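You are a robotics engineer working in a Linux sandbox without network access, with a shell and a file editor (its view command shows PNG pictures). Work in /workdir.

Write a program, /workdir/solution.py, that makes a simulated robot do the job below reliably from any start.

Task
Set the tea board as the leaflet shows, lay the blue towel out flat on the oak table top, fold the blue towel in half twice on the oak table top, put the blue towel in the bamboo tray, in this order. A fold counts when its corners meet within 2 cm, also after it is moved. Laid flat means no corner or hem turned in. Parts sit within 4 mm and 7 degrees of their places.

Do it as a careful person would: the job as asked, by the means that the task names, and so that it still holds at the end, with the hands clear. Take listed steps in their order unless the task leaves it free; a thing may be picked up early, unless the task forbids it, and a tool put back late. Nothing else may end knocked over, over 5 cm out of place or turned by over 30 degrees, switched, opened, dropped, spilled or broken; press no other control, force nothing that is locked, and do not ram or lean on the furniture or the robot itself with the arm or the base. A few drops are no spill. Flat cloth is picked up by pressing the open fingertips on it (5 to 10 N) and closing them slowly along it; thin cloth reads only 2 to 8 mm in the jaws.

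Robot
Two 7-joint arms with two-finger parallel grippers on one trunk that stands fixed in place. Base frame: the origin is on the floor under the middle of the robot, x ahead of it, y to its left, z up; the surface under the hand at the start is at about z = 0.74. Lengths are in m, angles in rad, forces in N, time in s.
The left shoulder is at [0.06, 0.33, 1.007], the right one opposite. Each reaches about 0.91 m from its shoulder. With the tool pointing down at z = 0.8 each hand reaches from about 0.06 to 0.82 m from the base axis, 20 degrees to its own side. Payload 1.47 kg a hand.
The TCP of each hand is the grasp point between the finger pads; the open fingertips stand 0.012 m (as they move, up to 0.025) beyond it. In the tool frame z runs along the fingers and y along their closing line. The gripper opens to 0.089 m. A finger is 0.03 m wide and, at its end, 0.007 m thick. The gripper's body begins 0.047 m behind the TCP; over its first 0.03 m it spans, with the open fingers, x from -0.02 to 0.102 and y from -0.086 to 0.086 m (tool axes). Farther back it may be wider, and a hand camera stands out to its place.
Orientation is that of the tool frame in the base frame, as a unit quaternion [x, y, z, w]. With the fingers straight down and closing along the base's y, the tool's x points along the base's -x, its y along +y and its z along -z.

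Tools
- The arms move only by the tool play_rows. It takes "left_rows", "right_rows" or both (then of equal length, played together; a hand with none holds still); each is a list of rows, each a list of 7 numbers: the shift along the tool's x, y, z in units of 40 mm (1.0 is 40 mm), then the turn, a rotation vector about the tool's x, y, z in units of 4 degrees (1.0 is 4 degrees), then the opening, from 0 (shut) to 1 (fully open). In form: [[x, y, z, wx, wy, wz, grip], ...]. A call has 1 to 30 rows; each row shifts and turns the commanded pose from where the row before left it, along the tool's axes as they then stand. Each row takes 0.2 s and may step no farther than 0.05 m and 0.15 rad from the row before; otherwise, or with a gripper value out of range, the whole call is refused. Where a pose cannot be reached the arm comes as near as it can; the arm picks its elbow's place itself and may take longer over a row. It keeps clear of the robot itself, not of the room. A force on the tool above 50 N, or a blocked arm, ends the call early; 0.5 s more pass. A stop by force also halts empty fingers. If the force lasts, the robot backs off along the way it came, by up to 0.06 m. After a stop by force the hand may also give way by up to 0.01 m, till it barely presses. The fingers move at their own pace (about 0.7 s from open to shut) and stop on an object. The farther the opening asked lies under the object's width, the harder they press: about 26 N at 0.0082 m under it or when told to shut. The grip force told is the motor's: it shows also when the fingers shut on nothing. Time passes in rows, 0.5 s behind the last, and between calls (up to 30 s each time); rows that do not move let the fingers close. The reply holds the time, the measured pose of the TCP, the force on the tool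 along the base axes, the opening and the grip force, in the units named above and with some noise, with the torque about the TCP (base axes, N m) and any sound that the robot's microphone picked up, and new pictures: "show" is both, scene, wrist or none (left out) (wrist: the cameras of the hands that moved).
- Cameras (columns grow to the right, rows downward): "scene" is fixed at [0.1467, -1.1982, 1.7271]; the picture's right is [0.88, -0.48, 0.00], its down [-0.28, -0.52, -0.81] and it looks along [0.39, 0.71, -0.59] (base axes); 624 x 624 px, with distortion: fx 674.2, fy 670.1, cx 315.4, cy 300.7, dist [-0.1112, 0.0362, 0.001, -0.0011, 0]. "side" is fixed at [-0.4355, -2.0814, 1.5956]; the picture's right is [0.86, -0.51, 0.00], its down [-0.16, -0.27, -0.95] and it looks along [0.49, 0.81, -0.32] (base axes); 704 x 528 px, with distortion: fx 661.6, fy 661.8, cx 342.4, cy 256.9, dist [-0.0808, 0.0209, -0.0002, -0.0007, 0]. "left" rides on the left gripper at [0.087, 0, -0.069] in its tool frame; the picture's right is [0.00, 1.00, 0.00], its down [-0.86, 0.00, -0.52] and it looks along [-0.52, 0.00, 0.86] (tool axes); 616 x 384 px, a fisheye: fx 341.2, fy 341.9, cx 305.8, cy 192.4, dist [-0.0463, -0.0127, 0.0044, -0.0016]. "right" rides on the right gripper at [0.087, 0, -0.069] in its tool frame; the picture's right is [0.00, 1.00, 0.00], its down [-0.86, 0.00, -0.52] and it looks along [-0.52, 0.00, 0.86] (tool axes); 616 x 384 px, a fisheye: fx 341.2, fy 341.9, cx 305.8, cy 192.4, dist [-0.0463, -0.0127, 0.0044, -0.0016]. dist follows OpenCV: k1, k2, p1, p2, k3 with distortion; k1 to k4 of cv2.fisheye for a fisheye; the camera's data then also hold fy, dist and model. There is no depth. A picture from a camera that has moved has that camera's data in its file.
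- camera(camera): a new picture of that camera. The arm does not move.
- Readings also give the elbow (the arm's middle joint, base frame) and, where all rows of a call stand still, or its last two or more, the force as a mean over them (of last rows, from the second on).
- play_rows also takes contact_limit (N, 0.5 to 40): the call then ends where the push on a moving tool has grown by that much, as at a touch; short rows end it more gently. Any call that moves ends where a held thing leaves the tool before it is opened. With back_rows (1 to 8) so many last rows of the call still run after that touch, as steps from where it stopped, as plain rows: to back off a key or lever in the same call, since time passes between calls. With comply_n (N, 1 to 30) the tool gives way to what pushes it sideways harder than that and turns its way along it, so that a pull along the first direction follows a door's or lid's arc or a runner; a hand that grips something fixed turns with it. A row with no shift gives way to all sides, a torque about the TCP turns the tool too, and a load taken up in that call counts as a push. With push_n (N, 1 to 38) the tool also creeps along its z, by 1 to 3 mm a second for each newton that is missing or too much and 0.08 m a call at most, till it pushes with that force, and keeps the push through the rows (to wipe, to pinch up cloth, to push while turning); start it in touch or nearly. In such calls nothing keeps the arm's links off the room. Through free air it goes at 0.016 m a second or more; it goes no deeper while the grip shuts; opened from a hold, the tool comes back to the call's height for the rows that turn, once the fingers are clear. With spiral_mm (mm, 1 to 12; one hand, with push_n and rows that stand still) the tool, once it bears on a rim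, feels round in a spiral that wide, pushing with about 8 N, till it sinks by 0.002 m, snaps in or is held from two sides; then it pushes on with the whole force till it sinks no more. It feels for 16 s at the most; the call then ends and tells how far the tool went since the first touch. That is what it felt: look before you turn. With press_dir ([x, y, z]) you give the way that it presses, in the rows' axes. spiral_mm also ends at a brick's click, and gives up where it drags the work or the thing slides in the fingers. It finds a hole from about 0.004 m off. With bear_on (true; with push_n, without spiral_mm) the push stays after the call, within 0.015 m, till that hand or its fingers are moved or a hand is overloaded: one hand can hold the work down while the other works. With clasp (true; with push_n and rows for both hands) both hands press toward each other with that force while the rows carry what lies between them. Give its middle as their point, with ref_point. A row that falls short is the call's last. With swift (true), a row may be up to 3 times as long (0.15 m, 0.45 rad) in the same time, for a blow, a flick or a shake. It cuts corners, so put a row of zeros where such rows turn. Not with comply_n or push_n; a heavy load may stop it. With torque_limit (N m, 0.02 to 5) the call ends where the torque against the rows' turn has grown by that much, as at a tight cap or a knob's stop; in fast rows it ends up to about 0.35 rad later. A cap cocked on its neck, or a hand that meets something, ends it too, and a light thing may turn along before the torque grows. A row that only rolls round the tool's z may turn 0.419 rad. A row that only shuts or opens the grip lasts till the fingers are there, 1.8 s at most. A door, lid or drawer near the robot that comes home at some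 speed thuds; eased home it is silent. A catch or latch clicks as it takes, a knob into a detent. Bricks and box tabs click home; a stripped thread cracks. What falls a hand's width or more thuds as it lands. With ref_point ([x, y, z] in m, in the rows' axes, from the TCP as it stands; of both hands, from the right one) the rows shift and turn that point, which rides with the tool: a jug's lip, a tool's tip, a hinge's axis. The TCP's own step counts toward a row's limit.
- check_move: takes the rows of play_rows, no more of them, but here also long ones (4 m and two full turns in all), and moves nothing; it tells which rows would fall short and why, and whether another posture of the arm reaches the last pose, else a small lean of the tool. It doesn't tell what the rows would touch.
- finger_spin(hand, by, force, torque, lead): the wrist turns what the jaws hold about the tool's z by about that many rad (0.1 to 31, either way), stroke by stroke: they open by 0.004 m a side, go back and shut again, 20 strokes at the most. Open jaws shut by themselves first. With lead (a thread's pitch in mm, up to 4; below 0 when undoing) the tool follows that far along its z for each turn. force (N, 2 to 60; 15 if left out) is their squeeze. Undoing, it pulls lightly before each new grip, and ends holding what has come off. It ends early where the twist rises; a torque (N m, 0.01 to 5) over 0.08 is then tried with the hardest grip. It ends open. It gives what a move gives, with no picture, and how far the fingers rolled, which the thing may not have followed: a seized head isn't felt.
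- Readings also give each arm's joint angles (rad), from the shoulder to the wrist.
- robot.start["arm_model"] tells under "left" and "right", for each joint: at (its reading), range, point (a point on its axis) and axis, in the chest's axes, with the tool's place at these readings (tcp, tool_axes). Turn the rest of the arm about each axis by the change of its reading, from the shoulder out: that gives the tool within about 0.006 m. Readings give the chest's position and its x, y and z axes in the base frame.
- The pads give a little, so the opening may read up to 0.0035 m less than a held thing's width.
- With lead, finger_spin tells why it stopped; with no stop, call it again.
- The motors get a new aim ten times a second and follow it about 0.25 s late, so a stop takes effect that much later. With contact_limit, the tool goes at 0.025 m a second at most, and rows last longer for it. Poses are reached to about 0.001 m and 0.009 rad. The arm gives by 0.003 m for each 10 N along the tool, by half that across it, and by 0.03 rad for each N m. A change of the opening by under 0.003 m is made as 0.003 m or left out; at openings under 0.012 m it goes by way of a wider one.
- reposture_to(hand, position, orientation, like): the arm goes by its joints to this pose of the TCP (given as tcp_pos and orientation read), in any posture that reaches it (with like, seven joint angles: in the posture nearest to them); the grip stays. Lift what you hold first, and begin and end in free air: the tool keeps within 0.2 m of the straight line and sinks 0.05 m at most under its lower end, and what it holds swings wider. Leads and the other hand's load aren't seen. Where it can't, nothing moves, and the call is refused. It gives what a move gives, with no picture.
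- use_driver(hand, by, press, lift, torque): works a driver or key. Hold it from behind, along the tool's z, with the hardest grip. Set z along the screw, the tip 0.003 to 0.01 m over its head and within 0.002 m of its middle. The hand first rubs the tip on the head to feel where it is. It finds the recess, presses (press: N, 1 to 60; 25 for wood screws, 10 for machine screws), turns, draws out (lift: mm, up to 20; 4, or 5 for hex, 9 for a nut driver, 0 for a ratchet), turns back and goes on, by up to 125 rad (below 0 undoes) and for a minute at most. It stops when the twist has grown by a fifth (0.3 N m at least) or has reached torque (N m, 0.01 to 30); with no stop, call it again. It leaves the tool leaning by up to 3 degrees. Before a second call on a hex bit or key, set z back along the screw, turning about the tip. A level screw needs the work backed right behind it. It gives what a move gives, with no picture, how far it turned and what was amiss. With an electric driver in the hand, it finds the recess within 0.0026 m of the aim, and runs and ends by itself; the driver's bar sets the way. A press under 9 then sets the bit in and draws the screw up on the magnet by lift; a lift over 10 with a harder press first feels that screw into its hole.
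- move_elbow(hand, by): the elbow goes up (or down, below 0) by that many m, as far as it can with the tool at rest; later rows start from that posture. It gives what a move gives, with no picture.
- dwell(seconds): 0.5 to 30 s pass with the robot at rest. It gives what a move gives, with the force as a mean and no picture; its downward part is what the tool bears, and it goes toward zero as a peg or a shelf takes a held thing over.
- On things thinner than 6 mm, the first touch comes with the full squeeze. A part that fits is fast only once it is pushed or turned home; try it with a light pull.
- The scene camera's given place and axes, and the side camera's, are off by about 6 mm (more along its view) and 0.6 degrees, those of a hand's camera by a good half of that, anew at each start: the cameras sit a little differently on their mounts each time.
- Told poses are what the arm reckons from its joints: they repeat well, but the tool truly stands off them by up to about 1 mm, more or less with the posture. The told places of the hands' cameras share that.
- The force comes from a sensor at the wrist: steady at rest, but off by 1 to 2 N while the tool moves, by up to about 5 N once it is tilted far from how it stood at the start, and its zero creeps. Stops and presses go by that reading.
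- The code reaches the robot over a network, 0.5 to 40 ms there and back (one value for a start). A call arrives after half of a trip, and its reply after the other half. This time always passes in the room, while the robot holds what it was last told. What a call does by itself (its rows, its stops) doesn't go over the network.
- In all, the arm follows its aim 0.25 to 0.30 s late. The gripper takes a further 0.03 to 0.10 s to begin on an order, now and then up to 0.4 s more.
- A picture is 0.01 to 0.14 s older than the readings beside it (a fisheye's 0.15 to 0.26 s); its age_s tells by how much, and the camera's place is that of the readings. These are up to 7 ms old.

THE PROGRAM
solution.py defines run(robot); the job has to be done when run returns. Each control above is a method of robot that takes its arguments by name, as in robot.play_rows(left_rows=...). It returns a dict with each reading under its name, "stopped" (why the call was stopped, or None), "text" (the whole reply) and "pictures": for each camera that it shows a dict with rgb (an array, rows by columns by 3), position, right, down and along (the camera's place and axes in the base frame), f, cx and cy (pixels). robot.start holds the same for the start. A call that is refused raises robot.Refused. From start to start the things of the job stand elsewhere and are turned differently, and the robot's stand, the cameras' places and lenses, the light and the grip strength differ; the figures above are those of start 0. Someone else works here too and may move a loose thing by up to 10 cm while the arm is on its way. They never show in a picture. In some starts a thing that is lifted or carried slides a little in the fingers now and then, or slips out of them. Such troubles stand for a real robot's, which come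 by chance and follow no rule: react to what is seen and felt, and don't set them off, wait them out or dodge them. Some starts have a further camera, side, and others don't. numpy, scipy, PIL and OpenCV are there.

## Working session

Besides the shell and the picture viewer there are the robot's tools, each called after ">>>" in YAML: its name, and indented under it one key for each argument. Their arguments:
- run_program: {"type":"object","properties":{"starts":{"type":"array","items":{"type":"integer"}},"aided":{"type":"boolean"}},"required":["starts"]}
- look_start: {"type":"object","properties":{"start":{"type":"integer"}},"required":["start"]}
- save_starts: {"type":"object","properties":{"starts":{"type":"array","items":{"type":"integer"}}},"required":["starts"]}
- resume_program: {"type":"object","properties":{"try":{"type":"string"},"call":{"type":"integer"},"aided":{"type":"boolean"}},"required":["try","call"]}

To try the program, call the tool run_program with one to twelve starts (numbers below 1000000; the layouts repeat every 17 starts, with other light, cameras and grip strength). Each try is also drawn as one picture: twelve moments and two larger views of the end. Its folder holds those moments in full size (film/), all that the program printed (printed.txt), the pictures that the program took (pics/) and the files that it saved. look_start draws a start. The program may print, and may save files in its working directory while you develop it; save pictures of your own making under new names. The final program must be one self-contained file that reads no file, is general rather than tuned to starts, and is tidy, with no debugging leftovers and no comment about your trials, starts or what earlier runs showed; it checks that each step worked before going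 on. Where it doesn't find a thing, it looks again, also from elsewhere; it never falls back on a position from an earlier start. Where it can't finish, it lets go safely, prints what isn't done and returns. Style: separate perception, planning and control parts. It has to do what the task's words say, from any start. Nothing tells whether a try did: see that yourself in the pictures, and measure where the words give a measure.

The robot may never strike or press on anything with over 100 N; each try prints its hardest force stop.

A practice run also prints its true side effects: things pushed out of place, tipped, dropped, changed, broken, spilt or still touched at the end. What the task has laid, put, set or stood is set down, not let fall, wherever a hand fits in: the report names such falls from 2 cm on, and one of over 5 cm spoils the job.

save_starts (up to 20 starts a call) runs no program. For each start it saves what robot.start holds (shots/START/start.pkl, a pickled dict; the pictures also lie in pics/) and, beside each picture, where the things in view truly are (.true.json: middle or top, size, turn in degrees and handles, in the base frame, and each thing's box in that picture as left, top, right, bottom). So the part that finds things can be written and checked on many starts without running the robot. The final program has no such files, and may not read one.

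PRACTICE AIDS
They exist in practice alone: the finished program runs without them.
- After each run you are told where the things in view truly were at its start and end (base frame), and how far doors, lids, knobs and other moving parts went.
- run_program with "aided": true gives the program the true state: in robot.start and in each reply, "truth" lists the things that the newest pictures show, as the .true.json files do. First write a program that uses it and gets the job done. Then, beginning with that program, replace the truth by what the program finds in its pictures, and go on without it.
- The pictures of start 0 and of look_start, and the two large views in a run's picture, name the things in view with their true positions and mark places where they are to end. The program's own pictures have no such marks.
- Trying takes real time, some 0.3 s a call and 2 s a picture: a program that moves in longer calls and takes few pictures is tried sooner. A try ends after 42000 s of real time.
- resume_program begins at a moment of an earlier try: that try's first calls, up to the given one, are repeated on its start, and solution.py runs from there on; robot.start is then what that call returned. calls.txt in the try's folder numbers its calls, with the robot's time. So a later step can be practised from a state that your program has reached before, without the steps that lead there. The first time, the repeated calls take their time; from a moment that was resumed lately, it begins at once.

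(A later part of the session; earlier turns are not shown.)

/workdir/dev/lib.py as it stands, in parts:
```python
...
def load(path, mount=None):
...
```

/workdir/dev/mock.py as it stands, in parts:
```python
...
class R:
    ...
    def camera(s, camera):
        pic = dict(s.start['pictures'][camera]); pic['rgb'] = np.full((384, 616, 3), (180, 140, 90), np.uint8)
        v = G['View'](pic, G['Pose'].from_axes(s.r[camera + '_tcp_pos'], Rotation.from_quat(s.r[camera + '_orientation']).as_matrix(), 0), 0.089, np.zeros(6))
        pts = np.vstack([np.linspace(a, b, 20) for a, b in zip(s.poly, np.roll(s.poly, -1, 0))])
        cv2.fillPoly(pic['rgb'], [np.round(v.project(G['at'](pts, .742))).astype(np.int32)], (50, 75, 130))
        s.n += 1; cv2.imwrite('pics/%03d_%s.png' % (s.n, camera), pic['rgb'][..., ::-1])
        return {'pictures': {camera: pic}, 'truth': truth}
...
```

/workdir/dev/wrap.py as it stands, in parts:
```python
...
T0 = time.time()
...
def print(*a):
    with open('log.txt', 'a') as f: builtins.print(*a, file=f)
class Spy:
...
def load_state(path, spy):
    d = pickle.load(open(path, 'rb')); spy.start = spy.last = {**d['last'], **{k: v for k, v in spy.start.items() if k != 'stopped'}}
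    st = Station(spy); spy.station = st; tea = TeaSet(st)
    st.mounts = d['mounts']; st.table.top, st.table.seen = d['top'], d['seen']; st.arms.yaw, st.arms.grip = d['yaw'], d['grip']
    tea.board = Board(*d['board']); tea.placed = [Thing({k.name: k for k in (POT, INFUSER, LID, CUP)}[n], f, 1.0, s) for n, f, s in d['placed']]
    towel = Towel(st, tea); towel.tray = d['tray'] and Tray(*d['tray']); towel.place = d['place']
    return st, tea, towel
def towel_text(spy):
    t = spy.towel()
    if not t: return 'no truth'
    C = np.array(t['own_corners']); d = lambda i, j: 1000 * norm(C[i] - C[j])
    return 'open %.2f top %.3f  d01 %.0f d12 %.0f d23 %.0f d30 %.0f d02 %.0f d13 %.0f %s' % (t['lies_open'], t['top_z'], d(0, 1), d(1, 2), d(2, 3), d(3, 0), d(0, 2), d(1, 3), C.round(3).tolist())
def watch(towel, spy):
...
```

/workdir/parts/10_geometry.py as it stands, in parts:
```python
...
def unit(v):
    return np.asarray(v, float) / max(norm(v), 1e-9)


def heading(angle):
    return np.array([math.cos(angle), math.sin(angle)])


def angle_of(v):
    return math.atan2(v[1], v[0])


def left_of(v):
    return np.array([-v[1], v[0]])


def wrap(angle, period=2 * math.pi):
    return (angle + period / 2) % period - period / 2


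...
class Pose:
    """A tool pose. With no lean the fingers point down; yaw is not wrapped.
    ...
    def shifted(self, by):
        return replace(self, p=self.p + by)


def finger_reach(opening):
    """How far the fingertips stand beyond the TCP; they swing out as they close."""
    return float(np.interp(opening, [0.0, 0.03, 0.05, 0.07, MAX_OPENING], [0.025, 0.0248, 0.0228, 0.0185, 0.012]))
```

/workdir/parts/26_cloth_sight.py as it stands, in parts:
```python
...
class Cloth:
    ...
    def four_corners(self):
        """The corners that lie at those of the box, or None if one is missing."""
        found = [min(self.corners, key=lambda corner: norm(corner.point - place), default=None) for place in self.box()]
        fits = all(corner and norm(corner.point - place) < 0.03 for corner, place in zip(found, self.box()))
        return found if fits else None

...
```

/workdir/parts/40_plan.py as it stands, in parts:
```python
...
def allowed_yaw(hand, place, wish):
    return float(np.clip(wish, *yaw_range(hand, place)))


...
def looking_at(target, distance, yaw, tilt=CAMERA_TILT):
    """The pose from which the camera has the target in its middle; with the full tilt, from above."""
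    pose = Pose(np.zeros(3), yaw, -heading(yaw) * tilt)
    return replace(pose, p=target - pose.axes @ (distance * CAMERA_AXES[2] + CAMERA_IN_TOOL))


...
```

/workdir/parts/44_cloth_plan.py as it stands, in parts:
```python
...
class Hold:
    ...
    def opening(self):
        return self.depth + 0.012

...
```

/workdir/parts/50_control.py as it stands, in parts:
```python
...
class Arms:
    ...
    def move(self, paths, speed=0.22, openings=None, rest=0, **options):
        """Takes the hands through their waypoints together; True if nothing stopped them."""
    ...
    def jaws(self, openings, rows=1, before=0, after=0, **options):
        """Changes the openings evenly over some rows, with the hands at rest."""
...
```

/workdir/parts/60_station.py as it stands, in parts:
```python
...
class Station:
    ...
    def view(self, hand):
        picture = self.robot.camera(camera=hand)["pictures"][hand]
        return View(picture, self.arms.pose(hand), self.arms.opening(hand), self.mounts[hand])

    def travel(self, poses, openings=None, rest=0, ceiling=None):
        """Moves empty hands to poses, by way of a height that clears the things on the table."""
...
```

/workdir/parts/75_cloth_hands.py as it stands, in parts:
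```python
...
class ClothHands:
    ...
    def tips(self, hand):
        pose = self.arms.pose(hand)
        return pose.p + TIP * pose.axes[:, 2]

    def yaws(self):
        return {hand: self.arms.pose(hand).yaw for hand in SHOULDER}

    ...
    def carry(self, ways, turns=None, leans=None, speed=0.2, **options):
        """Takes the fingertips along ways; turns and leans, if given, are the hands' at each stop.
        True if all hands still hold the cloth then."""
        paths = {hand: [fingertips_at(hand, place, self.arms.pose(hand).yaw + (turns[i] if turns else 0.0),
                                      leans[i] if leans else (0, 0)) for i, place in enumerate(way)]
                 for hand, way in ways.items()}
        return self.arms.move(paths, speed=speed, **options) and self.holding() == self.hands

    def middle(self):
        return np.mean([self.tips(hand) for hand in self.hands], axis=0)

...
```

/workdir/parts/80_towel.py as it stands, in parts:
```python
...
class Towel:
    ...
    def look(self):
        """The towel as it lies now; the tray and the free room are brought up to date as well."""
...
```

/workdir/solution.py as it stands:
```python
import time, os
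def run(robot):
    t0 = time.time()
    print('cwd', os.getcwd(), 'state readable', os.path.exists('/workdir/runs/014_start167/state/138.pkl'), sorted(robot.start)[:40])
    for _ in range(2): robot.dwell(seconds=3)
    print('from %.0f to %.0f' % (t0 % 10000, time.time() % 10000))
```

```bash
cd /workdir; cat parts/50_control.py parts/60_station.py parts/75_cloth_hands.py
```

```text
# ---------------------------------------------------------------- control

class Arms:
    """Turns poses into rows, and keeps the newest readings."""

    ROW_TIME = 0.2
    ROW_TURN = 0.145

    def __init__(self, robot):
        self.robot = robot
        self.reading = robot.start
        self.yaw = {"left": 0.0, "right": 0.0}
        self.grip = {hand: min(1.0, self.opening(hand) / MAX_OPENING) for hand in self.yaw}

    def pose(self, hand):
        axes = Rotation.from_quat(self.reading[hand + "_orientation"]).as_matrix()
        return Pose.from_axes(self.reading[hand + "_tcp_pos"], axes, self.yaw[hand])

    def opening(self, hand):
        return self.reading[hand + "_opening"]

    def force(self, hand):
        return np.array(self.reading[hand + "_force"])

    def move(self, paths, speed=0.22, openings=None, rest=0, **options):
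        """Takes the hands through their waypoints together; True if nothing stopped them."""
        tracks = {hand: [self.pose(hand)] for hand in paths}
        for goals in zip(*paths.values()):
            legs = [(tracks[hand][-1], goal) for hand, goal in zip(paths, goals)]
            count = max(self._rows_needed(a, b, speed) for a, b in legs)
            for hand, (a, b) in zip(paths, legs):
                tracks[hand] += [a.toward(b, (i + 1) / count) for i in range(count)]
        for hand, width in (openings or {}).items():
            self.grip[hand] = float(np.clip(width / MAX_OPENING, 0, 1))
        tracks = {hand: track + track[-1:] * rest for hand, track in tracks.items()}
        grips = {hand: [self.grip[hand]] * (len(track) - 1) for hand, track in tracks.items()}
        return self.play(tracks, grips, **options)

    def go(self, hand, *waypoints, opening=None, **options):
        openings = None if opening is None else {hand: opening}
        return self.move({hand: waypoints}, openings=openings, **options)

    def jaws(self, openings, rows=1, before=0, after=0, **options):
        """Changes the openings evenly over some rows, with the hands at rest."""
        tracks, grips = {}, {}
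        for hand, width in openings.items():
            first, last = self.grip[hand], float(np.clip(width / MAX_OPENING, 0, 1))
            grips[hand] = [first] * before + list(np.linspace(first, last, rows + 1)[1:]) + [last] * after
            tracks[hand] = [self.pose(hand)] * (len(grips[hand]) + 1)
            self.grip[hand] = last
        return self.play(tracks, grips, **options)

    def play(self, tracks, grips, **options):
        """Plays tracks of poses. Where an arm falls short, it tries again with its elbow raised."""
        done, total, setbacks = 0, len(next(iter(grips.values()))), 0
        while done < total:
            end = min(done + 30, total)
            rows = {hand + "_rows": [self._row(a, b, grip) for a, b, grip in
                                     zip(track[done:end], track[done + 1:], grips[hand][done:])]
                    for hand, track in tracks.items()}
            self.reading = self.robot.play_rows(**rows, **options)
            reached = {hand: self._follow(hand, track, done, end) for hand, track in tracks.items()}
            if self.reading["stopped"]:
                return False
            short = [hand for hand in tracks if hand + " hand out of reach" in self.reading["text"]]
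            if short:
                setbacks += 1
                if setbacks > 2:
                    return False
                for hand in short:
                    self.raise_elbow(hand, 0.0)
                end = min(min(reached.values()), total - 1)
                if not self._rejoin({hand: track[end] for hand, track in tracks.items()}):
                    return False
            done = end
        return True

    def raise_elbow(self, hand, leeway=0.13):
        """Turning the hand makes the elbow drift sideways and down; this brings it back."""
        pose = self.pose(hand)
        wrist = pose.p - 0.247 * pose.axes[:, 2] - SHOULDER[hand]
        elbow = np.array(self.reading[hand + "_elbow"]) - SHOULDER[hand]
        if abs(elbow[:2] @ left_of(unit(wrist[:2]))) > leeway:
            self.reading = self.robot.move_elbow(hand=hand, by=0.25)

    def wound_up(self, hand):
        return max(abs(angle) for angle in self.reading[hand + "_joint angles"][0:5:2]) > 2.2

    def reposture(self, hand, pose):
        """Goes to a pose in free air by the joints, into an easy posture."""
        try:
            self.reading = self.robot.reposture_to(
                hand=hand, position=pose.p.tolist(), orientation=Rotation.from_matrix(pose.axes).as_quat().tolist(),
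                like=easy_posture(hand, pose))
        except self.robot.Refused:
            return False
        self.yaw[hand] = pose.yaw
        return True

    def _follow(self, hand, track, first, last):
        """The index of the pose that the hand has come to; it also tells the yaw's whole turns."""
        here = self.pose(hand)
        index = min(range(last, first - 1, -1),
                    key=lambda i: norm(track[i].p - here.p) + 0.1 * abs(wrap(track[i].yaw - here.yaw)))
        self.yaw[hand] = track[index].yaw
        return index

    def _rejoin(self, poses):
        rows = {}
        for hand, goal in poses.items():
            steps = [self.pose(hand).toward(goal, t) for t in np.linspace(0, 1, 5)]
            rows[hand + "_rows"] = [self._row(a, b, self.grip[hand]) for a, b in zip(steps, steps[1:])]
        self.reading = self.robot.play_rows(**rows)
        return not self.reading["stopped"] and "out of reach" not in self.reading["text"]

    def _rows_needed(self, a, b, speed):
        turn = abs(b.yaw - a.yaw) + norm(b.lean - a.lean)
        return max(1, math.ceil(norm(b.p - a.p) / (speed * self.ROW_TIME) - 0.02), math.ceil(turn / self.ROW_TURN))

    @staticmethod
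    def _row(a, b, grip):
        shift = a.axes.T @ (b.p - a.p) / 0.04
        turn = Rotation.from_matrix(a.axes.T @ b.axes).as_rotvec() / math.radians(4)
        return [float(v) for v in (*shift, *turn, grip)]


# ---------------------------------------------------------------- the robot at its table

class Unfinished(Exception):
    """A step that could not be done."""


class Station:
    """The arms, their cameras and what is known of the table."""

    TRAVEL = 0.2            # height over the table at which an empty hand is above everything

    def __init__(self, robot):
        self.robot = robot
        self.arms = Arms(robot)
        self.mounts = {"left": np.zeros(6), "right": np.zeros(6)}
        self.z = 0.74
        self.table = TableMap()

    def view(self, hand):
        picture = self.robot.camera(camera=hand)["pictures"][hand]
        return View(picture, self.arms.pose(hand), self.arms.opening(hand), self.mounts[hand])

    def travel(self, poses, openings=None, rest=0, ceiling=None):
        """Moves empty hands to poses, by way of a height that clears the things on the table."""
        level = self.z + (ceiling or self.TRAVEL)
        for _ in range(2):
            starts = {hand: self.arms.pose(hand) for hand in poses}
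            far = any(norm((pose.p - starts[hand].p)[:2]) > 0.02 or abs(pose.yaw - starts[hand].yaw) > 0.2
                      for hand, pose in poses.items())
            stops = [stop for stop in (starts, poses) if far and min(pose.p[2] for pose in stop.values()) < level - 0.005]
            ways = {hand: [stop[hand].at_height(max(level, stop[hand].p[2])) for stop in stops] + [pose]
                    for hand, pose in poses.items()}
            if self.arms.move(ways, speed=0.24, openings=openings, rest=rest):
                for hand in poses:
                    self.arms.raise_elbow(hand)
                return True
            for hand in poses:
                self.unwind(hand)
        return False

    def unwind(self, hand):
        """Draws an empty hand back into free air and gives its arm an easy posture there."""
        here, home = self.arms.pose(hand), self.home(hand)
        self.arms.go(hand, here.at_height(max(here.p[2], home.p[2])))
        self.arms.go(hand, replace(self.arms.pose(hand), p=(here.p + home.p) / 2).at_height(home.p[2]))
        self.arms.reposture(hand, home)

    def home(self, hand):
        place = np.array([0.36, SHOULDER[hand][1], self.z + 0.3])
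        return Pose(place, allowed_yaw(hand, place, self.arms.pose(hand).yaw))

    def look_from(self, hand, pose, opening=None, ceiling=None):
        self.travel({hand: pose}, None if opening is None else {hand: opening}, rest=2, ceiling=ceiling)
        return self.view(hand)

    def park(self, hand):
        self.travel({hand: self.home(hand)})
        if self.arms.wound_up(hand):
            self.arms.reposture(hand, self.home(hand))


# ---------------------------------------------------------------- control: hands on the towel

class ClothHands:
    """Pinches the towel with one hand or two, moves it by the fingertips and lets go of it."""

    EMPTY = 0.0007          # jaws that close to less than this hold nothing
    FIRM = 0.0013           # and to less than this, too little

    def __init__(self, station):
        self.station, self.arms = station, station.arms
        self.hands = []

    def tips(self, hand):
        pose = self.arms.pose(hand)
        return pose.p + TIP * pose.axes[:, 2]

    def yaws(self):
        return {hand: self.arms.pose(hand).yaw for hand in SHOULDER}

    def holding(self):
        return [hand for hand in self.hands if self.arms.opening(hand) > self.EMPTY]

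    def approach(self, grasp):
        """Brings the hands over their holds; a hand that has none gets out of the way."""
        poses = {hand: hold.pose(grasp.yaws[hand], self.station.z).shifted(0.07 * UP) for hand, hold in grasp.holds.items()}
        openings = {hand: hold.opening for hand, hold in grasp.holds.items()}
        if len(poses) == 1:
            other = OTHER[next(iter(poses))]
            return self.station.travel({**poses, other: self.station.home(other)}, openings, rest=1, ceiling=0.15)
        across = poses["left"].p - poses["right"].p
        more = unit(across) * max(0.0, 0.26 - norm(across)) / 2 + 0.055 * UP
        wide = {"left": poses["left"].shifted(more), "right": poses["right"].shifted(more * [-1, -1, 1])}
        return self.station.travel(wide, openings, ceiling=0.15) and \
            self.arms.move({hand: [pose] for hand, pose in poses.items()}, speed=0.15, rest=1)

    def pinch(self, grasp):
        """Presses the open fingertips down and shuts them slowly; True if every hand has cloth."""
        self.hands = list(grasp.holds)
        poses = {hand: hold.pose(grasp.yaws[hand], self.station.z) for hand, hold in grasp.holds.items()}
        if not self.arms.move({hand: [pose.shifted(0.028 * UP)] for hand, pose in poses.items()}, speed=0.12):
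            return False
        self.arms.move({hand: [pose.shifted(0.005 * UP)] for hand, pose in poses.items()}, speed=0.025, contact_limit=8)
        if any(self.arms.pose(hand).p[2] > pose.p[2] + 0.016 for hand, pose in poses.items()):
            return False
        self.arms.jaws(dict.fromkeys(poses, 0.0), rows=7, before=3, after=1, push_n=7)
        return all(self.FIRM < self.arms.opening(hand) and self.tips(hand)[2] < self.station.z + 0.016 for hand in poses)

    def carry(self, ways, turns=None, leans=None, speed=0.2, **options):
        """Takes the fingertips along ways; turns and leans, if given, are the hands' at each stop.
        True if all hands still hold the cloth then."""
        paths = {hand: [fingertips_at(hand, place, self.arms.pose(hand).yaw + (turns[i] if turns else 0.0),
                                      leans[i] if leans else (0, 0)) for i, place in enumerate(way)]
                 for hand, way in ways.items()}
        return self.arms.move(paths, speed=speed, **options) and self.holding() == self.hands

    def middle(self):
        return np.mean([self.tips(hand) for hand in self.hands], axis=0)

    def carry_middle(self, way, turns=None, slack=0.0, **options):
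        """Like carry, for the point between the hands; they turn round it."""
        offsets = {hand: (self.tips(hand) - self.middle())[:2] for hand in self.hands}
        return self.carry({hand: [place + at(turned(offset - slack / 2 * unit(offset), turns[i] if turns else 0.0), 0.0)
                                  for i, place in enumerate(way)] for hand, offset in offsets.items()}, turns, **options)

    def stretch(self, most):
        """Draws the hands apart until the cloth is taut."""
        left, right = self.tips("left"), self.tips("right")
        more = (most - norm(left - right)) / 2 * unit(left - right) * [1, 1, 0]
        if norm(left - right) < most - 0.004:
            self.carry({"left": [left + more], "right": [right - more]}, speed=0.014, contact_limit=2.5)

    def let_go(self, away=(0.0, 0.0), opening=0.046):
        """Opens the jaws, draws them along the table by away, and lifts them."""
        self.arms.jaws(dict.fromkeys(self.hands, opening), rows=2)
        poses = {hand: self.arms.pose(hand) for hand in self.hands}
        self.arms.move({hand: [pose.shifted(at(away, 0.005)), pose.shifted(at(away, 0.06))] for hand, pose in poses.items()},
                       speed=0.12)
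        self.hands = []
```

```bash
cd /workdir; cat parts/80_towel.py dev/wrap.py dev/exp7.py build.sh
```

```text
# ---------------------------------------------------------------- the job: the towel

class Towel:
    """Spreads the towel, folds it twice and lays it in the tray. The right hand does the looking."""

    LOOKOUTS = ((0.42, 0.16), (0.4, -0.2), (0.3, 0.2), (0.55, 0.1), (0.45, -0.45))
    SPREADS = 14

    def __init__(self, station, tea):
        self.station, self.arms, self.tea, self.z = station, station.arms, tea, station.z
        self.hands = ClothHands(station)
        self.tray = self.around = None
        self.place = tea.towel[:, :2].mean(0) if len(tea.towel) else np.array(self.LOOKOUTS[0])
        self.misses = 0

    # -- looking

    def view_of(self, place):
        """A picture from high over a place, with the left hand out of it."""
        bearing = angle_of(place - SHOULDER["right"][:2])
        reach = min(norm(place - SHOULDER["right"][:2]) - 0.07, 0.6)
        pose = looking_at(at(SHOULDER["right"][:2] + reach * heading(bearing), self.z), 0.45, bearing - math.pi, 0.6)
        aside = np.array([0.36, np.clip(place[1] + 0.36, 0.45, 0.65), self.z + 0.28])
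        self.station.travel({"right": pose, "left": Pose(aside, allowed_yaw("left", aside, self.arms.pose("left").yaw))},
                            {"right": MAX_OPENING}, rest=2, ceiling=0.15)
        view = self.station.view("right")
        self.station.table.add(view, self.z)
        return view

    def find_tray(self):
        for place in ([] if self.tray is None else [self.tray.middle]) + [np.array(place) for place in self.LOOKOUTS]:
            found = find_tray(self.view_of(place), self.z)
            if found:
                self.tray = found
                return
        raise Unfinished("the tray was not found")

    def look(self):
        """The towel as it lies now; the tray and the free room are brought up to date as well."""
        lookouts = iter(self.LOOKOUTS)
        for _ in range(len(self.LOOKOUTS) + 3):
            view = self.view_of(self.place)
            cloth = Cloth(view, self.z, self.place)
            moved, self.place = norm(cloth.middle - self.place), cloth.middle
            if cloth.whole or (cloth.found and moved < 0.02):
                break
            if not cloth.found:
                self.place = np.array(next(lookouts, self.LOOKOUTS[0]))
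        if not cloth.found:
            raise Unfinished("the towel was not found")
        if self.tray is None or fit_tray(view, self.tray, self.z).quality < 0.6:
            self.tray = find_tray(view, self.z) or self.tray
        if self.tray is None:
            self.find_tray()
        self.station.table.add_under(cloth.grid[cloth.mask][::5])
        self.tea.towel = np.zeros((0, 3))
        self.around = Surroundings(self.station.table.surface(), self.tea.board, self.tray, self.tea.clutter(), self.z)
        return cloth

    # -- handling

    def depth(self):
        """A pinch that has missed is tried again a little deeper."""
        return 0.036 + 0.007 * (self.misses % 3)

    def take(self, grasp, cloth, leeway):
        """Pinches the towel, unless it no longer lies within leeway of where it was seen."""
        if self.hands.approach(grasp) and all(cloth.moved(self.station.view(hand), hold.point, self.z) < leeway
                                              for hand, hold in grasp.holds.items()):
            if self.hands.pinch(grasp):
                self.misses = 0
                return True
            self.hands.let_go()
        self.misses += 1
        return False

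    def spread(self):
        """Hangs the towel from what can be taken of it and lays it down again, until it is flat."""
        best, stalled = 0.0, 0
        for _ in range(self.SPREADS):
            cloth = self.look()
            if cloth.is_flat():
                return cloth
            if not self.misses:
                stalled = 0 if cloth.area > best + 0.004 or cloth.area > 0.8 * SIDE ** 2 else stalled + 1
                best = max(best, cloth.area)
            planners = (plan_two_hand_spread, plan_one_hand_spread)
            if stalled >= 2 or self.misses >= 3:
                planners, best, stalled = planners[::-1], 0.0, 0
            plan = next(filter(None, (planner(cloth, self.around, self.hands.yaws(), self.depth()) for planner in planners)), None)
            if plan is None:
                raise Unfinished("the towel lies where it cannot be taken")
            if self.take(plan[0], cloth, 0.018):
                self.hang_and_lay(*plan)
        raise Unfinished("the towel did not come flat")

    def hang_and_lay(self, grasp, lay):
        hands, track = self.hands, lay.track() + self.z * UP
        start, high = hands.middle(), at(lay.middle, track[0][2])
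        rise = [start + 0.04 * UP, at((2 * start + high) / 3, self.z + 0.2), high]
        onward = [high + share * (track[0] - high) for share in (0.25, 0.5, 0.75, 1.0)]
        hanging = hands.carry_middle(rise + onward, [0, 0, 0] + [share * grasp.turn for share in (0.25, 0.5, 0.75, 1.0)],
                                     slack=0.004, rest=1)
        if hanging and len(hands.hands) == 2:
            hands.stretch(SIDE - 0.02)
        if len(hands.holding()) == len(hands.hands):
            hands.carry_middle(track, slack=0.006, rest=1)
        elif hands.holding():
            hands.hands = hands.holding()
            self.station.travel({hand: self.station.home(hand) for hand in SHOULDER if hand not in hands.hands})
            lay = plan_lay(self.around, hands.hands, 1.3 * SIDE, np.radians(np.arange(0, 360, 15))) or lay
            hands.carry_middle(lay.track() + self.z * UP, rest=1)
        hands.let_go(self.LAY_WIPE * heading(lay.way))
        self.place = lay.middle

    LAY_WIPE = 0.02
    SHORT, LEAN, HEIGHT, WIPE, OPEN = 0.025, 0.5, 0.02, 0.05, 0.035

    def fold(self, cloth, corners, shares):
        """Lays one edge on the opposite one; returns the way that it went, or None if it was not taken."""
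        fold = plan_fold(corners, shares, self.around, self.hands.yaws(), self.depth(), self.SHORT, self.LEAN, self.HEIGHT)
        if fold is None:
            raise Unfinished("there is no room to fold the towel")
        if not self.take(fold.grasp, cloth, 0.008):
            return None
        tracks = {hand: fold.track(hand, self.hands.tips(hand), self.z) for hand in self.hands.hands}
        self.hands.carry({hand: stops for hand, (stops, _) in tracks.items()}, leans=next(iter(tracks.values()))[1], speed=0.12, rest=1)
        self.hands.let_go(self.WIPE * fold.way, self.OPEN)
        return fold.way

    def stow(self, cloth, spine):
        plan = plan_stow(cloth.box(), spine, self.tray, self.around, self.hands.yaws(), self.depth() + 0.004)
        if plan is None:
            raise Unfinished("the folded towel cannot be brought to the tray")
        grasp, track = plan
        if not self.take(grasp, cloth, 0.01):
            return False
        self.hands.carry_middle(track[:3], [0, 0, grasp.turn], speed=0.12, rest=2)
        self.hands.carry_middle(track[3:], speed=0.1, rest=1)
        self.hands.let_go(opening=0.04)
        self.place = self.tray.middle
        return True

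import os, time, json, pickle, glob as _glob, traceback, builtins
T0 = time.time()
START = int(os.getcwd().split('start')[-1].split('_')[0]) if 'start' in os.getcwd() else -1
np.set_printoptions(suppress=True, precision=4, linewidth=200)
def print(*a):
    with open('log.txt', 'a') as f: builtins.print(*a, file=f)
class Spy:
    def __init__(s, robot):
        s.r = robot; s.start = robot.start; s.Refused = robot.Refused; s.n = 0; s.last = robot.start; s.truth = robot.start.get('truth'); s.station = None; s.cloth = False
    def __getattr__(s, name):
        def call(**kw):
            s.n += 1
            r = getattr(s.r, name)(**kw)
            if r.get('truth'): s.truth = r['truth']
            who = [f.name for f in traceback.extract_stack()[:-1] if f.name not in ('call', 'play', 'move', 'go', '<module>', 'run', '<listcomp>')][-3:]
            if name == 'camera':
                f = sorted(_glob.glob('pics/*.png'))[-1]
                h = kw['camera']
                json.dump({'opening': s.last.get(h + '_opening'), 'tcp': s.last.get(h + '_tcp_pos'), 'quat': s.last.get(h + '_orientation'), 'truth': r.get('truth'), 'who': who, 'call': s.n,
                           'mount': list(s.station.mounts[h]) if s.station and h in s.station.mounts else None, 'z': s.station.z if s.station else 0.74}, open(f[:-4] + '.meta', 'w'))
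                with open('trace.txt', 'a') as o: o.write('%d camera %s %s\n' % (s.n, f, '/'.join(who)))
            elif 'time' in r:
                s.last = r
                line = '%d t=%.1f real=%.0f %s %s' % (s.n, r['time'], time.time() - T0, '/'.join(who), (r['stopped'] or '')[:110])
                for h in ('left', 'right'):
                    if h + '_rows' in kw or kw.get('hand') == h:
                        line += ' | %s %s F%s op%.4f ff%.0f q %s' % (h[0], r[h + '_tcp_pos'], r[h + '_force'], r[h + '_opening'], r[h + '_finger_force'], ' '.join('%.1f' % q for q in r[h + '_joint angles']))
                extra = [l for l in r['text'].split('\n') if not l.startswith(('left_', 'right_', 'chest', 'time', 'left joints', 'right joints', 'stopped'))]
                if extra and name != 'move_elbow': line += ' !! ' + ' '.join(extra)[:200]
                t = s.towel()
                if t and s.cloth: line += '\n        towel %s open %.2f top %.3f' % (t['own_corners'], t['lies_open'], t['top_z'])
                with open('trace.txt', 'a') as o: o.write(line + '\n')
            return r
        return call
    def towel(s):
        for t in s.truth or []:
            if 'towel' in t['name']: return t
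def tea_errors(truth):
    get = lambda n: [t for t in truth if t['name'] == n]
    if not get('tea board'): return 'no board'
    b = get('tea board')[0]; B = Board(at(b['centre'][:2], 0.74), math.radians(b['yaw'])); out = []
    for n in ('clay teapot', 'tea infuser', 'teapot lid'):
        for t in get(n): out.append('%s %.1f z%.3f t%s' % (n[-3:], 1000 * norm(np.array(t['centre'][:2]) - B.point(POT_SEAT)[:2]), t['foot_top_z'][0], t['tilt']) + (' yaw%d' % np.degrees(wrap(math.radians(t['yaw'] - b['yaw']))) if 'clay' in n else ''))
    for t in get('tea cup'): out.append('cup %.1f z%.3f t%s' % (1000 * min(norm(np.array(t['centre'][:2]) - B.point(s)[:2]) for s in CUP_SEATS), t['foot_top_z'][0], t['tilt']))
    return ' | '.join(out)
def save_state(towel, spy):
    st, tea = towel.station, towel.tea
    os.makedirs('state', exist_ok=True)
    pickle.dump({'mounts': st.mounts, 'top': st.table.top, 'seen': st.table.seen, 'yaw': dict(st.arms.yaw), 'grip': dict(st.arms.grip), 'board': (tea.board.middle, tea.board.yaw),
                 'placed': [(t.kind.name, t.foot, t.spout) for t in tea.placed], 'tray': towel.tray and (towel.tray.middle, towel.tray.yaw), 'place': towel.place,
                 'last': {k: v for k, v in spy.last.items() if k not in ('pictures', 'truth')}}, open('state/%d.pkl' % spy.n, 'wb'))
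def load_state(path, spy):
    d = pickle.load(open(path, 'rb')); spy.start = spy.last = {**d['last'], **{k: v for k, v in spy.start.items() if k != 'stopped'}}
    st = Station(spy); spy.station = st; tea = TeaSet(st)
    st.mounts = d['mounts']; st.table.top, st.table.seen = d['top'], d['seen']; st.arms.yaw, st.arms.grip = d['yaw'], d['grip']
    tea.board = Board(*d['board']); tea.placed = [Thing({k.name: k for k in (POT, INFUSER, LID, CUP)}[n], f, 1.0, s) for n, f, s in d['placed']]
    towel = Towel(st, tea); towel.tray = d['tray'] and Tray(*d['tray']); towel.place = d['place']
    return st, tea, towel
def towel_text(spy):
    t = spy.towel()
    if not t: return 'no truth'
    C = np.array(t['own_corners']); d = lambda i, j: 1000 * norm(C[i] - C[j])
    return 'open %.2f top %.3f  d01 %.0f d12 %.0f d23 %.0f d30 %.0f d02 %.0f d13 %.0f %s' % (t['lies_open'], t['top_z'], d(0, 1), d(1, 2), d(2, 3), d(3, 0), d(0, 2), d(1, 3), C.round(3).tolist())
def watch(towel, spy):
    look, take = towel.look, towel.take
    def looked():
        c = look(); save_state(towel, spy); b = c.box()
        print('LOOK call %d t %.0f real %.0f area %.4f whole %d flat %d box %.3f x %.3f |' % (spy.n, spy.last['time'], time.time() - T0, c.area, c.whole, c.is_flat(), norm(b[1] - b[0]), norm(b[2] - b[1])), towel_text(spy))
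        return c
    def taken(grasp, cloth, leeway):
        ok = take(grasp, cloth, leeway)
        print('  TAKE', ok, 'turn %.2f merit %.3f' % (grasp.turn, grasp.merit), {h: (k.point.round(3).tolist(), round(math.degrees(k.inward)), round(grasp.yaws[h], 2), towel.arms.opening(h)) for h, k in grasp.holds.items()})
        return ok
    towel.look, towel.take = looked, taken
def run(robot):
    spy = Spy(robot); st = Station(spy); spy.station = st
    tea = TeaSet(st)
    try:
        if 'mock' in os.getcwd(): MOCK_TEA(tea)
        else: tea.run()
        print('RESULT', tea_errors(spy.truth), 'real', time.time() - T0)
        spy.cloth = True
        towel = Towel(st, tea); watch(towel, spy)
        towel.SPREADS = 8
        k = START // 17
        towel.LEAN, towel.WIPE, towel.SHORT = [(0.5, 0.05, 0.025), (0.0, 0.0, 0.025), (0.5, 0.0, 0.025), (0.0, 0.05, 0.025)][k % 4]
        print('variant', towel.LEAN, towel.WIPE, towel.SHORT)
        cloth = towel.spread()
        for _ in range(3):
            four = cloth.four_corners()
            way = towel.fold(cloth, np.array([c.point for c in four]) if four else cloth.box(), (0.06, 0.94))
            cloth = towel.look()
            if way is not None: break
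        print('FOLD1', way, towel_text(spy))
        for _ in range(3):
            way = towel.fold(cloth, cloth.box(), (0.5,))
            cloth = towel.look()
            if way is not None: break
        print('FOLD2', way, towel_text(spy))
        for _ in range(3):
            ok = towel.stow(cloth, -way)
            cloth = towel.look()
            if ok: break
        print('STOWED', towel_text(spy))
    except Exception as e:
        print(traceback.format_exc()); builtins.print('FAILED', repr(e))
    print('real', time.time() - T0)
#!/bin/bash
# usage: build.sh dev/expN.py
cd /workdir && cat parts/*.py dev/wrap.py "$@" > solution.py && python3 -c "import ast;ast.parse(open('solution.py').read())" && wc -l solution.py
```

```bash
cd /workdir; cat runs/014_start167/log.txt | cut -c1-330; python3 - <<'E'
import json,glob
f=sorted(glob.glob('runs/014_start167/pics/*.meta'))[-1]
m=json.load(open(f))
for t in m['truth']:
    if 'towel' in t['name'] or 'tray' in t['name']: print(t)
E
ls runs | tail -5; cat dev/tr.py dev/close.py dev/mont.py dev/lib.py
```

```text
   board 1.2 0.67
   in hand [0. 0. 0.] 0.0
   lower: ended [1.4 0.1 0.2]
   board 0.7 0.72
   seated: teapot [ 1.4 -0.1  0. ] 0.92
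   board 1.2 0.71
   in hand [-0.6  0.2 -0.3] 0.63
   lower: ended [ 0.3 -0.3 -0.4]
   board 0.6 0.74
   seated: infuser [-1.6 -0.5  0. ] 0.81
   board 0.3 0.73
   in hand [0.3 0.  0.9] 0.71
   lower: ended [-0.2  0.3 -0.3]
   board 0.1 0.81
   seated: lid [ 0.5 -0.6  0. ] 0.62
   board 0.9 0.53
   in hand [ 1.4 -0.5  0.8] 0.82
   lower: ended [0.3 0.4 0.2]
   board 1.2 0.64
   seated: cup [1.8 0.3 0. ] 0.71
   board 1.8 0.55
   in hand [ 0.5 -0.5  1.2] 1.0
   lower: ended [ 0.5 -0.   2.4]
   board 1.6 0.7
   seated: cup [-0.8  1.2  0. ] 0.85
   board 0.5 0.51
   in hand [0.3 0.3 0.4] 0.91
   lower: ended [-0.   0.2 -0.1]
   board 0.6 0.52
   seated: cup [ 0.5 -0.   0. ] 0.92
   board 0.4 0.46
   in hand [0.2 0.4 0.7] 0.77
   lower: ended [ 0.7 -0.1  0.1]
   board 0.5 0.58
   seated: cup [ 0.7 -0.5  0. ] 0.92
RESULT pot 1.0 z0.752 t0 yaw0 | ser 1.2 z0.780 t0 | lid 1.2 z0.811 t0 | cup 0.9 z0.752 t0 | cup 2.3 z0.752 t0 | cup 1.8 z0.752 t0 | cup 1.0 z0.752 t0 real 501.9356105327606
variant 0.0 0.0 0.025
LOOK call 109 t 156 real 514 area 0.0255 whole 1 flat 0 box 0.186 x 0.203 | open 0.31 top 0.799  d01 125 d12 159 d23 218 d30 82 d02 191 d13 201 [[0.514, 0.137, 0.749], [0.532, 0.014, 0.741], [0.373, 0.009, 0.741], [0.468, 0.205, 0.741]]
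  TAKE True turn 0.37 merit 0.014 {'right': ([0.394, 0.008], 86, np.float64(-0.06), 0.0045), 'left': ([0.482, 0.186], -154, np.float64(2.03), 0.0053)}
LOOK call 123 t 196 real 899 area 0.0811 whole 1 flat 0 box 0.296 x 0.298 | open 0.92 top 0.768  d01 284 d12 289 d23 278 d30 252 d02 375 d13 403 [[0.54, 0.191, 0.741], [0.558, -0.092, 0.741], [0.27, -0.069, 0.741], [0.289, 0.208, 0.741]]
  TAKE True turn 0.06 merit 0.029 {'right': ([0.271, -0.049], -9, np.float64(-1.72), 0.0025), 'left': ([0.286, 0.188], 0, np.float64(4.71), 0.008)}
LOOK call 138 t 226 real 1142 area 0.0865 whole 1 flat 1 box 0.298 x 0.297 | open 0.97 top 0.754  d01 294 d12 284 d23 288 d30 288 d02 412 d13 404 [[0.581, 0.186, 0.748], [0.573, -0.108, 0.741], [0.289, -0.105, 0.741], [0.293, 0.183, 0.742]]
  TAKE True turn 0.00 merit 0.033 {'right': ([0.577, -0.087], 178, np.float64(-1.6), 0.0025), 'left': ([0.585, 0.172], 178, np.float64(4.68), 0.0065)}
LOOK call 150 t 254 real 1363 area 0.0443 whole 1 flat 0 box 0.150 x 0.305 | open 0.51 top 0.762  d01 288 d12 29 d23 296 d30 10 d02 288 d13 295 [[0.293, 0.18, 0.742], [0.3, -0.107, 0.762], [0.28, -0.108, 0.741], [0.3, 0.187, 0.742]]
FOLD1 [-0.9999 -0.0102] open 0.51 top 0.762  d01 288 d12 29 d23 296 d30 10 d02 288 d13 295 [[0.293, 0.18, 0.742], [0.3, -0.107, 0.762], [0.28, -0.108, 0.741], [0.3, 0.187, 0.742]]
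  TAKE True turn 0.00 merit 0.033 {'right': ([0.368, 0.189], -93, np.float64(-3.19), 0.0075)}
LOOK call 160 t 279 real 1615 area 0.0239 whole 1 flat 0 box 0.151 x 0.163 | open 0.29 top 0.760  d01 33 d12 5 d23 31 d30 13 d02 34 d13 28 [[0.281, -0.12, 0.748], [0.28, -0.087, 0.746], [0.279, -0.087, 0.741], [0.285, -0.112, 0.758]]
FOLD2 [-0.0476 -0.9989] open 0.29 top 0.760  d01 33 d12 5 d23 31 d30 13 d02 34 d13 28 [[0.281, -0.12, 0.748], [0.28, -0.087, 0.746], [0.279, -0.087, 0.741], [0.285, -0.112, 0.758]]
  TAKE True turn 0.10 merit 0.029 {'left': ([0.364, 0.037], -96, np.float64(3.04), 0.0075)}
LOOK call 171 t 309 real 1883 area 0.0247 whole 1 flat 0 box 0.169 x 0.151 | open 0.28 top 0.775  d01 26 d12 8 d23 29 d30 13 d02 33 d13 22 [[0.31, 0.299, 0.75], [0.313, 0.325, 0.747], [0.309, 0.332, 0.746], [0.312, 0.307, 0.76]]
STOWED open 0.28 top 0.775  d01 26 d12 8 d23 29 d30 13 d02 33 d13 22 [[0.31, 0.299, 0.75], [0.313, 0.325, 0.747], [0.309, 0.332, 0.746], [0.312, 0.307, 0.76]]
real 1883.2943580150604
{'name': 'blue towel', 'centre': [0.376, 0.385, 0.751], 'corners': [[0.305, 0.453, 0.761], [0.31, 0.299, 0.75], [0.454, 0.301, 0.748], [0.444, 0.459, 0.765]], 'top_z': 0.775, 'own_corners': [[0.31, 0.299, 0.75], [0.313, 0.325, 0.747], [0.309, 0.332, 0.746], [0.312, 0.307, 0.76]], 'lies_open': 0.28}
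{'name': 'cloth tray', 'top': [0.38, 0.36, 0.745], 'size': [0.195, 0.195], 'yaw': -90.0}
{'name': 'bamboo tray', 'centre': [0.38, 0.36, 0.751], 'size': [0.205, 0.205, 0.022], 'yaw': -90.0, 'tilt': 0, 'foot_top_z': [0.74, 0.762]}
014_start156
014_start167
014_start168
015_start167
016_start128
import sys, re, numpy as np
run, a, b = sys.argv[1], int(sys.argv[2]), int(sys.argv[3])
L = open(f'/workdir/runs/{run}/trace.txt').read().split('\n'); last = None
for l, nx in zip(L, L[1:]):
    if not l[:1].isdigit() or not a <= int(l.split()[0]) <= b or ' camera ' in l or 'travel' in l: continue
    w = l.split(); s = '%s %-9s' % (w[0], w[3].split('/')[-1])
    for h, p, F, op in re.findall(r'\| (\w) (\[.*?\]) F(\[.*?\]) op([\d.]+)', l):
        s += ' %s(%d %d %d) F%.0f op%.1f' % (h, *(np.array(eval(p)) * 1000 - [0, 0, 740]), eval(F)[2], float(op) * 1000)
    if nx.startswith('   '):
        C = np.array(eval(nx[nx.index('[['):nx.index(']]') + 2])) * 1000 - [0, 0, 740]
        t = ' '.join('(%d %d %d)' % tuple(np.round(c)) for c in C) + ' top%d' % round(float(nx.split()[-1]) * 1000 - 740)
        if t == last and 'stopped' not in l and '!!' not in l and 'jaws' not in l: continue
        s += ' | ' + t; last = t
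    if 'stopped' in l: s += ' STOP ' + l[l.index('stopped'):][8:60]
    if '!!' in l: s += ' ' + l[l.index('!!'):][:140]
    print(s)
exec(open('/workdir/dev/lib.py').read())
ims = []
for s in sys.argv[3:]:
    for f, m in metas(f'{sys.argv[1]}_start{s}'):
        if sys.argv[2] not in m['who'] or not m['truth']: continue
        t = true_things(m, 'blue towel')
        if not t or t[0]['lies_open'] < 0.9: continue
        v = load(f); C = np.array(t[0]['own_corners']); i = np.argmin(np.linalg.norm(C - m['tcp'], axis=1))
        ims.append(crop(v, C[i] + 0.02 * unit(C.mean(0) - C[i]), 0.06, [(C[i], (0, 0, 255))], 230, '%s %d c%d z%d' % (s, m['call'], i, round(C[i, 2] * 1000 - 740))))
mont(ims[:48], '/tmp/a.png', 8, 230, 230)
import cv2,numpy as np,sys
def mont(paths,out,cols=3,w=616,h=384):
    ims=[]
    for p in paths:
        i=cv2.imread(p) if isinstance(p,str) else p
        s=min(w/i.shape[1],h/i.shape[0]); i=cv2.resize(i,None,fx=s,fy=s,interpolation=cv2.INTER_CUBIC if s>1 else cv2.INTER_AREA)
        c=np.zeros((h,w,3),np.uint8); c[:i.shape[0],:i.shape[1]]=i[:h,:w]
        if isinstance(p,str): cv2.putText(c,p.split('/')[-1][:-4],(4,14),0,0.5,(0,255,255),1)
        ims.append(c)
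    while len(ims)%cols: ims.append(np.zeros_like(ims[0]))
    cv2.imwrite(out,np.vstack([np.hstack(ims[i:i+cols]) for i in range(0,len(ims),cols)]))
if __name__=='__main__':
    mont(sys.argv[4:],'/tmp/a.png',int(sys.argv[1]),int(sys.argv[2]),int(sys.argv[3]))
import glob, json, pickle, sys
for f in sorted(glob.glob('/workdir/parts/*.py')): exec(compile(open(f).read(), f, 'exec'))
def pic_of(path):
    d = json.load(open(path + '.json')); d['rgb'] = cv2.imread(path + '.png')[..., ::-1].copy(); return d
def truth_of(s):
    out = {}
    for f in glob.glob(f'/workdir/shots/{s}/pics/*.true.json'):
        for t in json.load(open(f))['things']:
            l = out.setdefault(t['name'], [])
            if not any(o.get('centre') == t.get('centre') for o in l): l.append(t)
    return out
sys.path.insert(0, '/workdir/dev')
from mont import mont
NAMES = {'clay teapot': POT, 'tea infuser': INFUSER, 'teapot lid': LID, 'tea cup': CUP}
def load(path, mount=None):
    if path.endswith('.png'): path = path[:-4]
    m = json.load(open(path + '.meta'))
    pic = pic_of(path)
    if m.get('tcp'): pose = Pose.from_axes(m['tcp'], Rotation.from_quat(m['quat']).as_matrix(), 0)
    else:
        R = Rotation.from_matrix(np.array([pic[k] for k in ('right', 'down', 'along')]).T @ CAMERA_AXES).as_matrix()
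        pose = Pose.from_axes(np.array(pic['position']) - R @ CAMERA_IN_TOOL, R, 0)
    v = View(pic, pose, m['opening'], np.array(m['mount'] if mount is None else mount)); v.meta = m; v.path = path
    return v
def metas(run):
    for f in sorted(glob.glob(f'/workdir/runs/{run}/pics/*.meta')):
        yield f[:-5], json.load(open(f))
def crop(v, point, radius, marks=(), size=300, text=''):
    px = v.project(point); r = radius / norm(v.place - point) * 345; k = size / 2 / r
    x0, y0 = px[0] - r, px[1] - r
    im = cv2.warpAffine(v.rgb[..., ::-1].astype(np.uint8), np.array([[k, 0, -x0 * k], [0, k, -y0 * k]]), (size, size), flags=cv2.INTER_CUBIC)
    for pts, c in marks:
        for p in v.project(np.atleast_2d(pts)): cv2.circle(im, (int((p[0] - x0) * k + .5), int((p[1] - y0) * k + .5)), 1, c, -1)
    cv2.putText(im, text, (3, 13), 0, 0.42, (0, 255, 255), 1)
    return im
def true_things(m, name):
    return [t for t in m['truth'] if t['name'] == name]
def true_foot(t): return np.array(t['centre'][:2] + [t['foot_top_z'][0]])
```

```bash
cd /workdir; cat > dev/exp8.py <<'E'
def peek(st, target, yaw, dist=0.2, tilt=-0.45, hand='right'):
    pose = looking_at(at(target, st.z), dist, allowed_yaw(hand, at(target, 0), yaw), tilt)
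    st.travel({hand: pose}, {hand: MAX_OPENING}, rest=2, ceiling=0.12)
    return st.view(hand)
def centre_pinch(towel, places, way, opening, yaws, push=7):
    st, arms, H = towel.station, towel.arms, towel.hands
    poses = {h: Pose(at(p, st.z + finger_reach(opening)), yaws[h]) for h, p in places.items()}
    up = {h: p.shifted(0.06 * UP) for h, p in poses.items()}
    if len(up) == 1: up['left'] = Pose(np.array([0.36, 0.55, 1.02]), arms.pose('left').yaw)
    st.travel(up, dict.fromkeys(poses, opening), rest=1, ceiling=0.15)
    H.hands = list(poses)
    arms.move({h: [p.shifted(0.024 * UP)] for h, p in poses.items()}, speed=0.12)
    arms.move({h: [p.shifted(0.003 * UP)] for h, p in poses.items()}, speed=0.025, contact_limit=8)
    arms.jaws(dict.fromkeys(poses, 0.0), rows=9, before=3, after=1, push_n=push)
    print('pinched', {h: arms.opening(h) for h in poses}, towel_text(SPY[0]))
    for h in poses: st.view(h)
SPY = []
def drag_lay(towel, way, half, lean=0.6):
    H, z = towel.hands, towel.z
    m = H.middle(); w = heading(way)
    P = lambda ahead, up: at(m[:2] + ahead * w, z + up)
    offs = {h: H.tips(h) - m for h in H.hands}
    def go(stops, leans, **kw): return H.carry({h: [s + o * [1, 1, 0] for s in stops] for h, o in offs.items()}, leans=[-w * l for l in leans], **kw)
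    go([P(0, 0.06), P(-0.02, half + 0.0), P(-0.07, half + 0.005)], [0, 0, 0], speed=0.12, rest=2)
    print('hang', towel_text(SPY[0]))
    towel.station.robot.camera(camera='scene')
    go([P(-0.03, half - 0.04), P(0.045, 0.04), P(0.07, 0.014)], [0, lean * 0.7, lean], speed=0.1, rest=1)
    print('laid', towel_text(SPY[0]))
    H.arms.jaws(dict.fromkeys(H.hands, 0.025), rows=2)
    poses = {h: H.arms.pose(h) for h in H.hands}
    H.arms.move({h: [p.shifted(at(0.035 * w, 0.02)), p.shifted(at(0.05 * w, 0.08))] for h, p in poses.items()}, speed=0.1)
    H.hands = []
    print('released', towel_text(SPY[0]))
def run(robot):
    spy = Spy(robot); SPY.append(spy)
    st, tea, towel = load_state('/workdir/runs/014_start167/state/138.pkl', spy); spy.cloth = True; watch(towel, spy)
    try:
        cloth = towel.look()
        C = np.array([c.point for c in cloth.four_corners()]); print('seen', C.round(4).tolist())
        C = np.array(sorted(C, key=lambda p: p[1])); R, L = C[:2], C[2:]
        w = unit(R[np.argmax(R[:, 0])] - R[np.argmin(R[:, 0])] + L[np.argmax(L[:, 0])] - L[np.argmin(L[:, 0])]); way = angle_of(w)
        peek(st, R[np.argmin(R[:, 0])], -1.57 + 3.14 - 6.28)
        places = {'right': R.mean(0) + 0.025 * left_of(w), 'left': L.mean(0) - 0.025 * left_of(w)}
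        centre_pinch(towel, places, way, 0.06, {'right': way + math.pi / 2 - 2 * math.pi, 'left': way - math.pi / 2 + 2 * math.pi} if False else {'right': way - math.pi / 2 - math.pi, 'left': way + math.pi / 2 + math.pi})
        drag_lay(towel, way, SIDE / 2)
        cloth = towel.look(); b = cloth.box()
        peek(st, b.mean(0) - 0.13 * left_of(w), -1.57 - 3.14)
        way2 = way - math.pi / 2
        centre_pinch(towel, {'right': b.mean(0)}, way2, 0.06, {'right': way - math.pi})
        drag_lay(towel, way2, SIDE / 2)
        cloth = towel.look(); b = cloth.box()
        peek(st, b.mean(0), -1.57 - 3.14); peek(st, b.mean(0), -0.8)
    except Exception as e:
        print(traceback.format_exc()); builtins.print('FAILED', repr(e))
    print('real', time.time() - T0)
E
python3 - <<'E'
import re
s=open('/workdir/dev/wrap.py').read()
s=s.replace("""            if name == 'camera':
""","""            if name == 'camera' and kw['camera'] in ('scene', 'side'):
                pass
            elif name == 'camera':
""")
open('/workdir/dev/wrap.py','w').write(s)
E
grep -n "pinch\|approach" runs/014_start167/trace.txt | sed -n 9,14p | cut -c1-260; ./build.sh dev/exp8.py
```

```text
144:129 t=204.8 real=935 taken/take/pinch  | l [0.296, 0.1883, 0.7681] F[0.3, 0.2, -0.2] op0.0488 ff0 q -0.1 -0.2 0.8 2.9 0.4 0.4 1.8 | r [0.2822, -0.0513, 0.7673] F[-0.1, 0.1, 0.4] op0.0485 ff0 q 0.0 0.1 0.9 2.7 -0.2 0.4 -0.3
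146:130 t=209.0 real=986 take/pinch/jaws  | l [0.2986, 0.1867, 0.7664] F[1.5, 0.0, 7.0] op0.0080 ff25 q -0.1 -0.2 0.8 2.9 0.4 0.3 1.8 | r [0.2833, -0.0503, 0.7659] F[-1.1, -0.7, 6.5] op0.0025 ff28 q 0.0 0.1 0.8 2.7 -0.3 0.4 -0.3
163:139 t=230.0 real=1153 take/approach/travel  | l [0.5731, 0.1733, 0.8891] F[0.0, 0.2, 0.4] op0.0493 ff0 q -0.0 0.3 0.3 1.9 -0.1 1.0 1.9 | r [0.5653, -0.0881, 0.8896] F[-0.1, -0.1, 0.1] op0.0480 ff0 q 0.7 0.4 -0.3 1.8 0.1 1.0 -1.2
165:140 t=231.9 real=1158 taken/take/approach  | l [0.5749, 0.1713, 0.8326] F[-0.3, 0.3, 0.3] op0.0493 ff0 q 0.0 0.4 0.3 1.9 -0.2 0.9 1.9 | r [0.566, -0.0871, 0.8319] F[-0.1, -0.2, 0.2] op0.0480 ff0 q 0.6 0.5 -0.2 1.8 0.2 0.9 -1.2
169:143 t=233.1 real=1165 taken/take/pinch  | l [0.5732, 0.1719, 0.7912] F[-0.1, -0.2, 0.3] op0.0493 ff0 q 0.0 0.5 0.3 1.9 -0.2 0.8 2.0 | r [0.566, -0.087, 0.7907] F[0.1, -0.2, 0.4] op0.0480 ff0 q 0.7 0.6 -0.2 1.8 0.2 0.8 -1.2
171:144 t=234.6 real=1171 taken/take/pinch  | l [0.5737, 0.1721, 0.7676] F[0.0, 0.2, -0.1] op0.0493 ff0 q 0.0 0.5 0.3 1.9 -0.2 0.7 2.0 | r [0.5663, -0.0873, 0.7685] F[0.0, -0.2, 0.2] op0.0480 ff0 q 0.6 0.6 -0.2 1.8 0.2 0.8 -1.2
1985 solution.py
```

```bash
cd /workdir; python3 - <<'E'
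s=open('dev/exp8.py').read()
s=s.replace("peek(st, R[np.argmin(R[:, 0])], -1.57 + 3.14 - 6.28)","peek(st, L[np.argmin(L[:, 0])] + [0.03, -0.01], -1.57)")
s=s.replace("peek(st, b.mean(0) - 0.13 * left_of(w), -1.57 - 3.14)","peek(st, b.mean(0) + 0.13 * left_of(w), -1.57)")
s=s.replace("peek(st, b.mean(0), -1.57 - 3.14); peek(st, b.mean(0), -0.8)","peek(st, b.mean(0), -1.57, 0.25); peek(st, b.mean(0), -0.7, 0.25)")
open('dev/exp8.py','w').write(s)
E
./build.sh dev/exp8.py
```

```text
1985 solution.py
```

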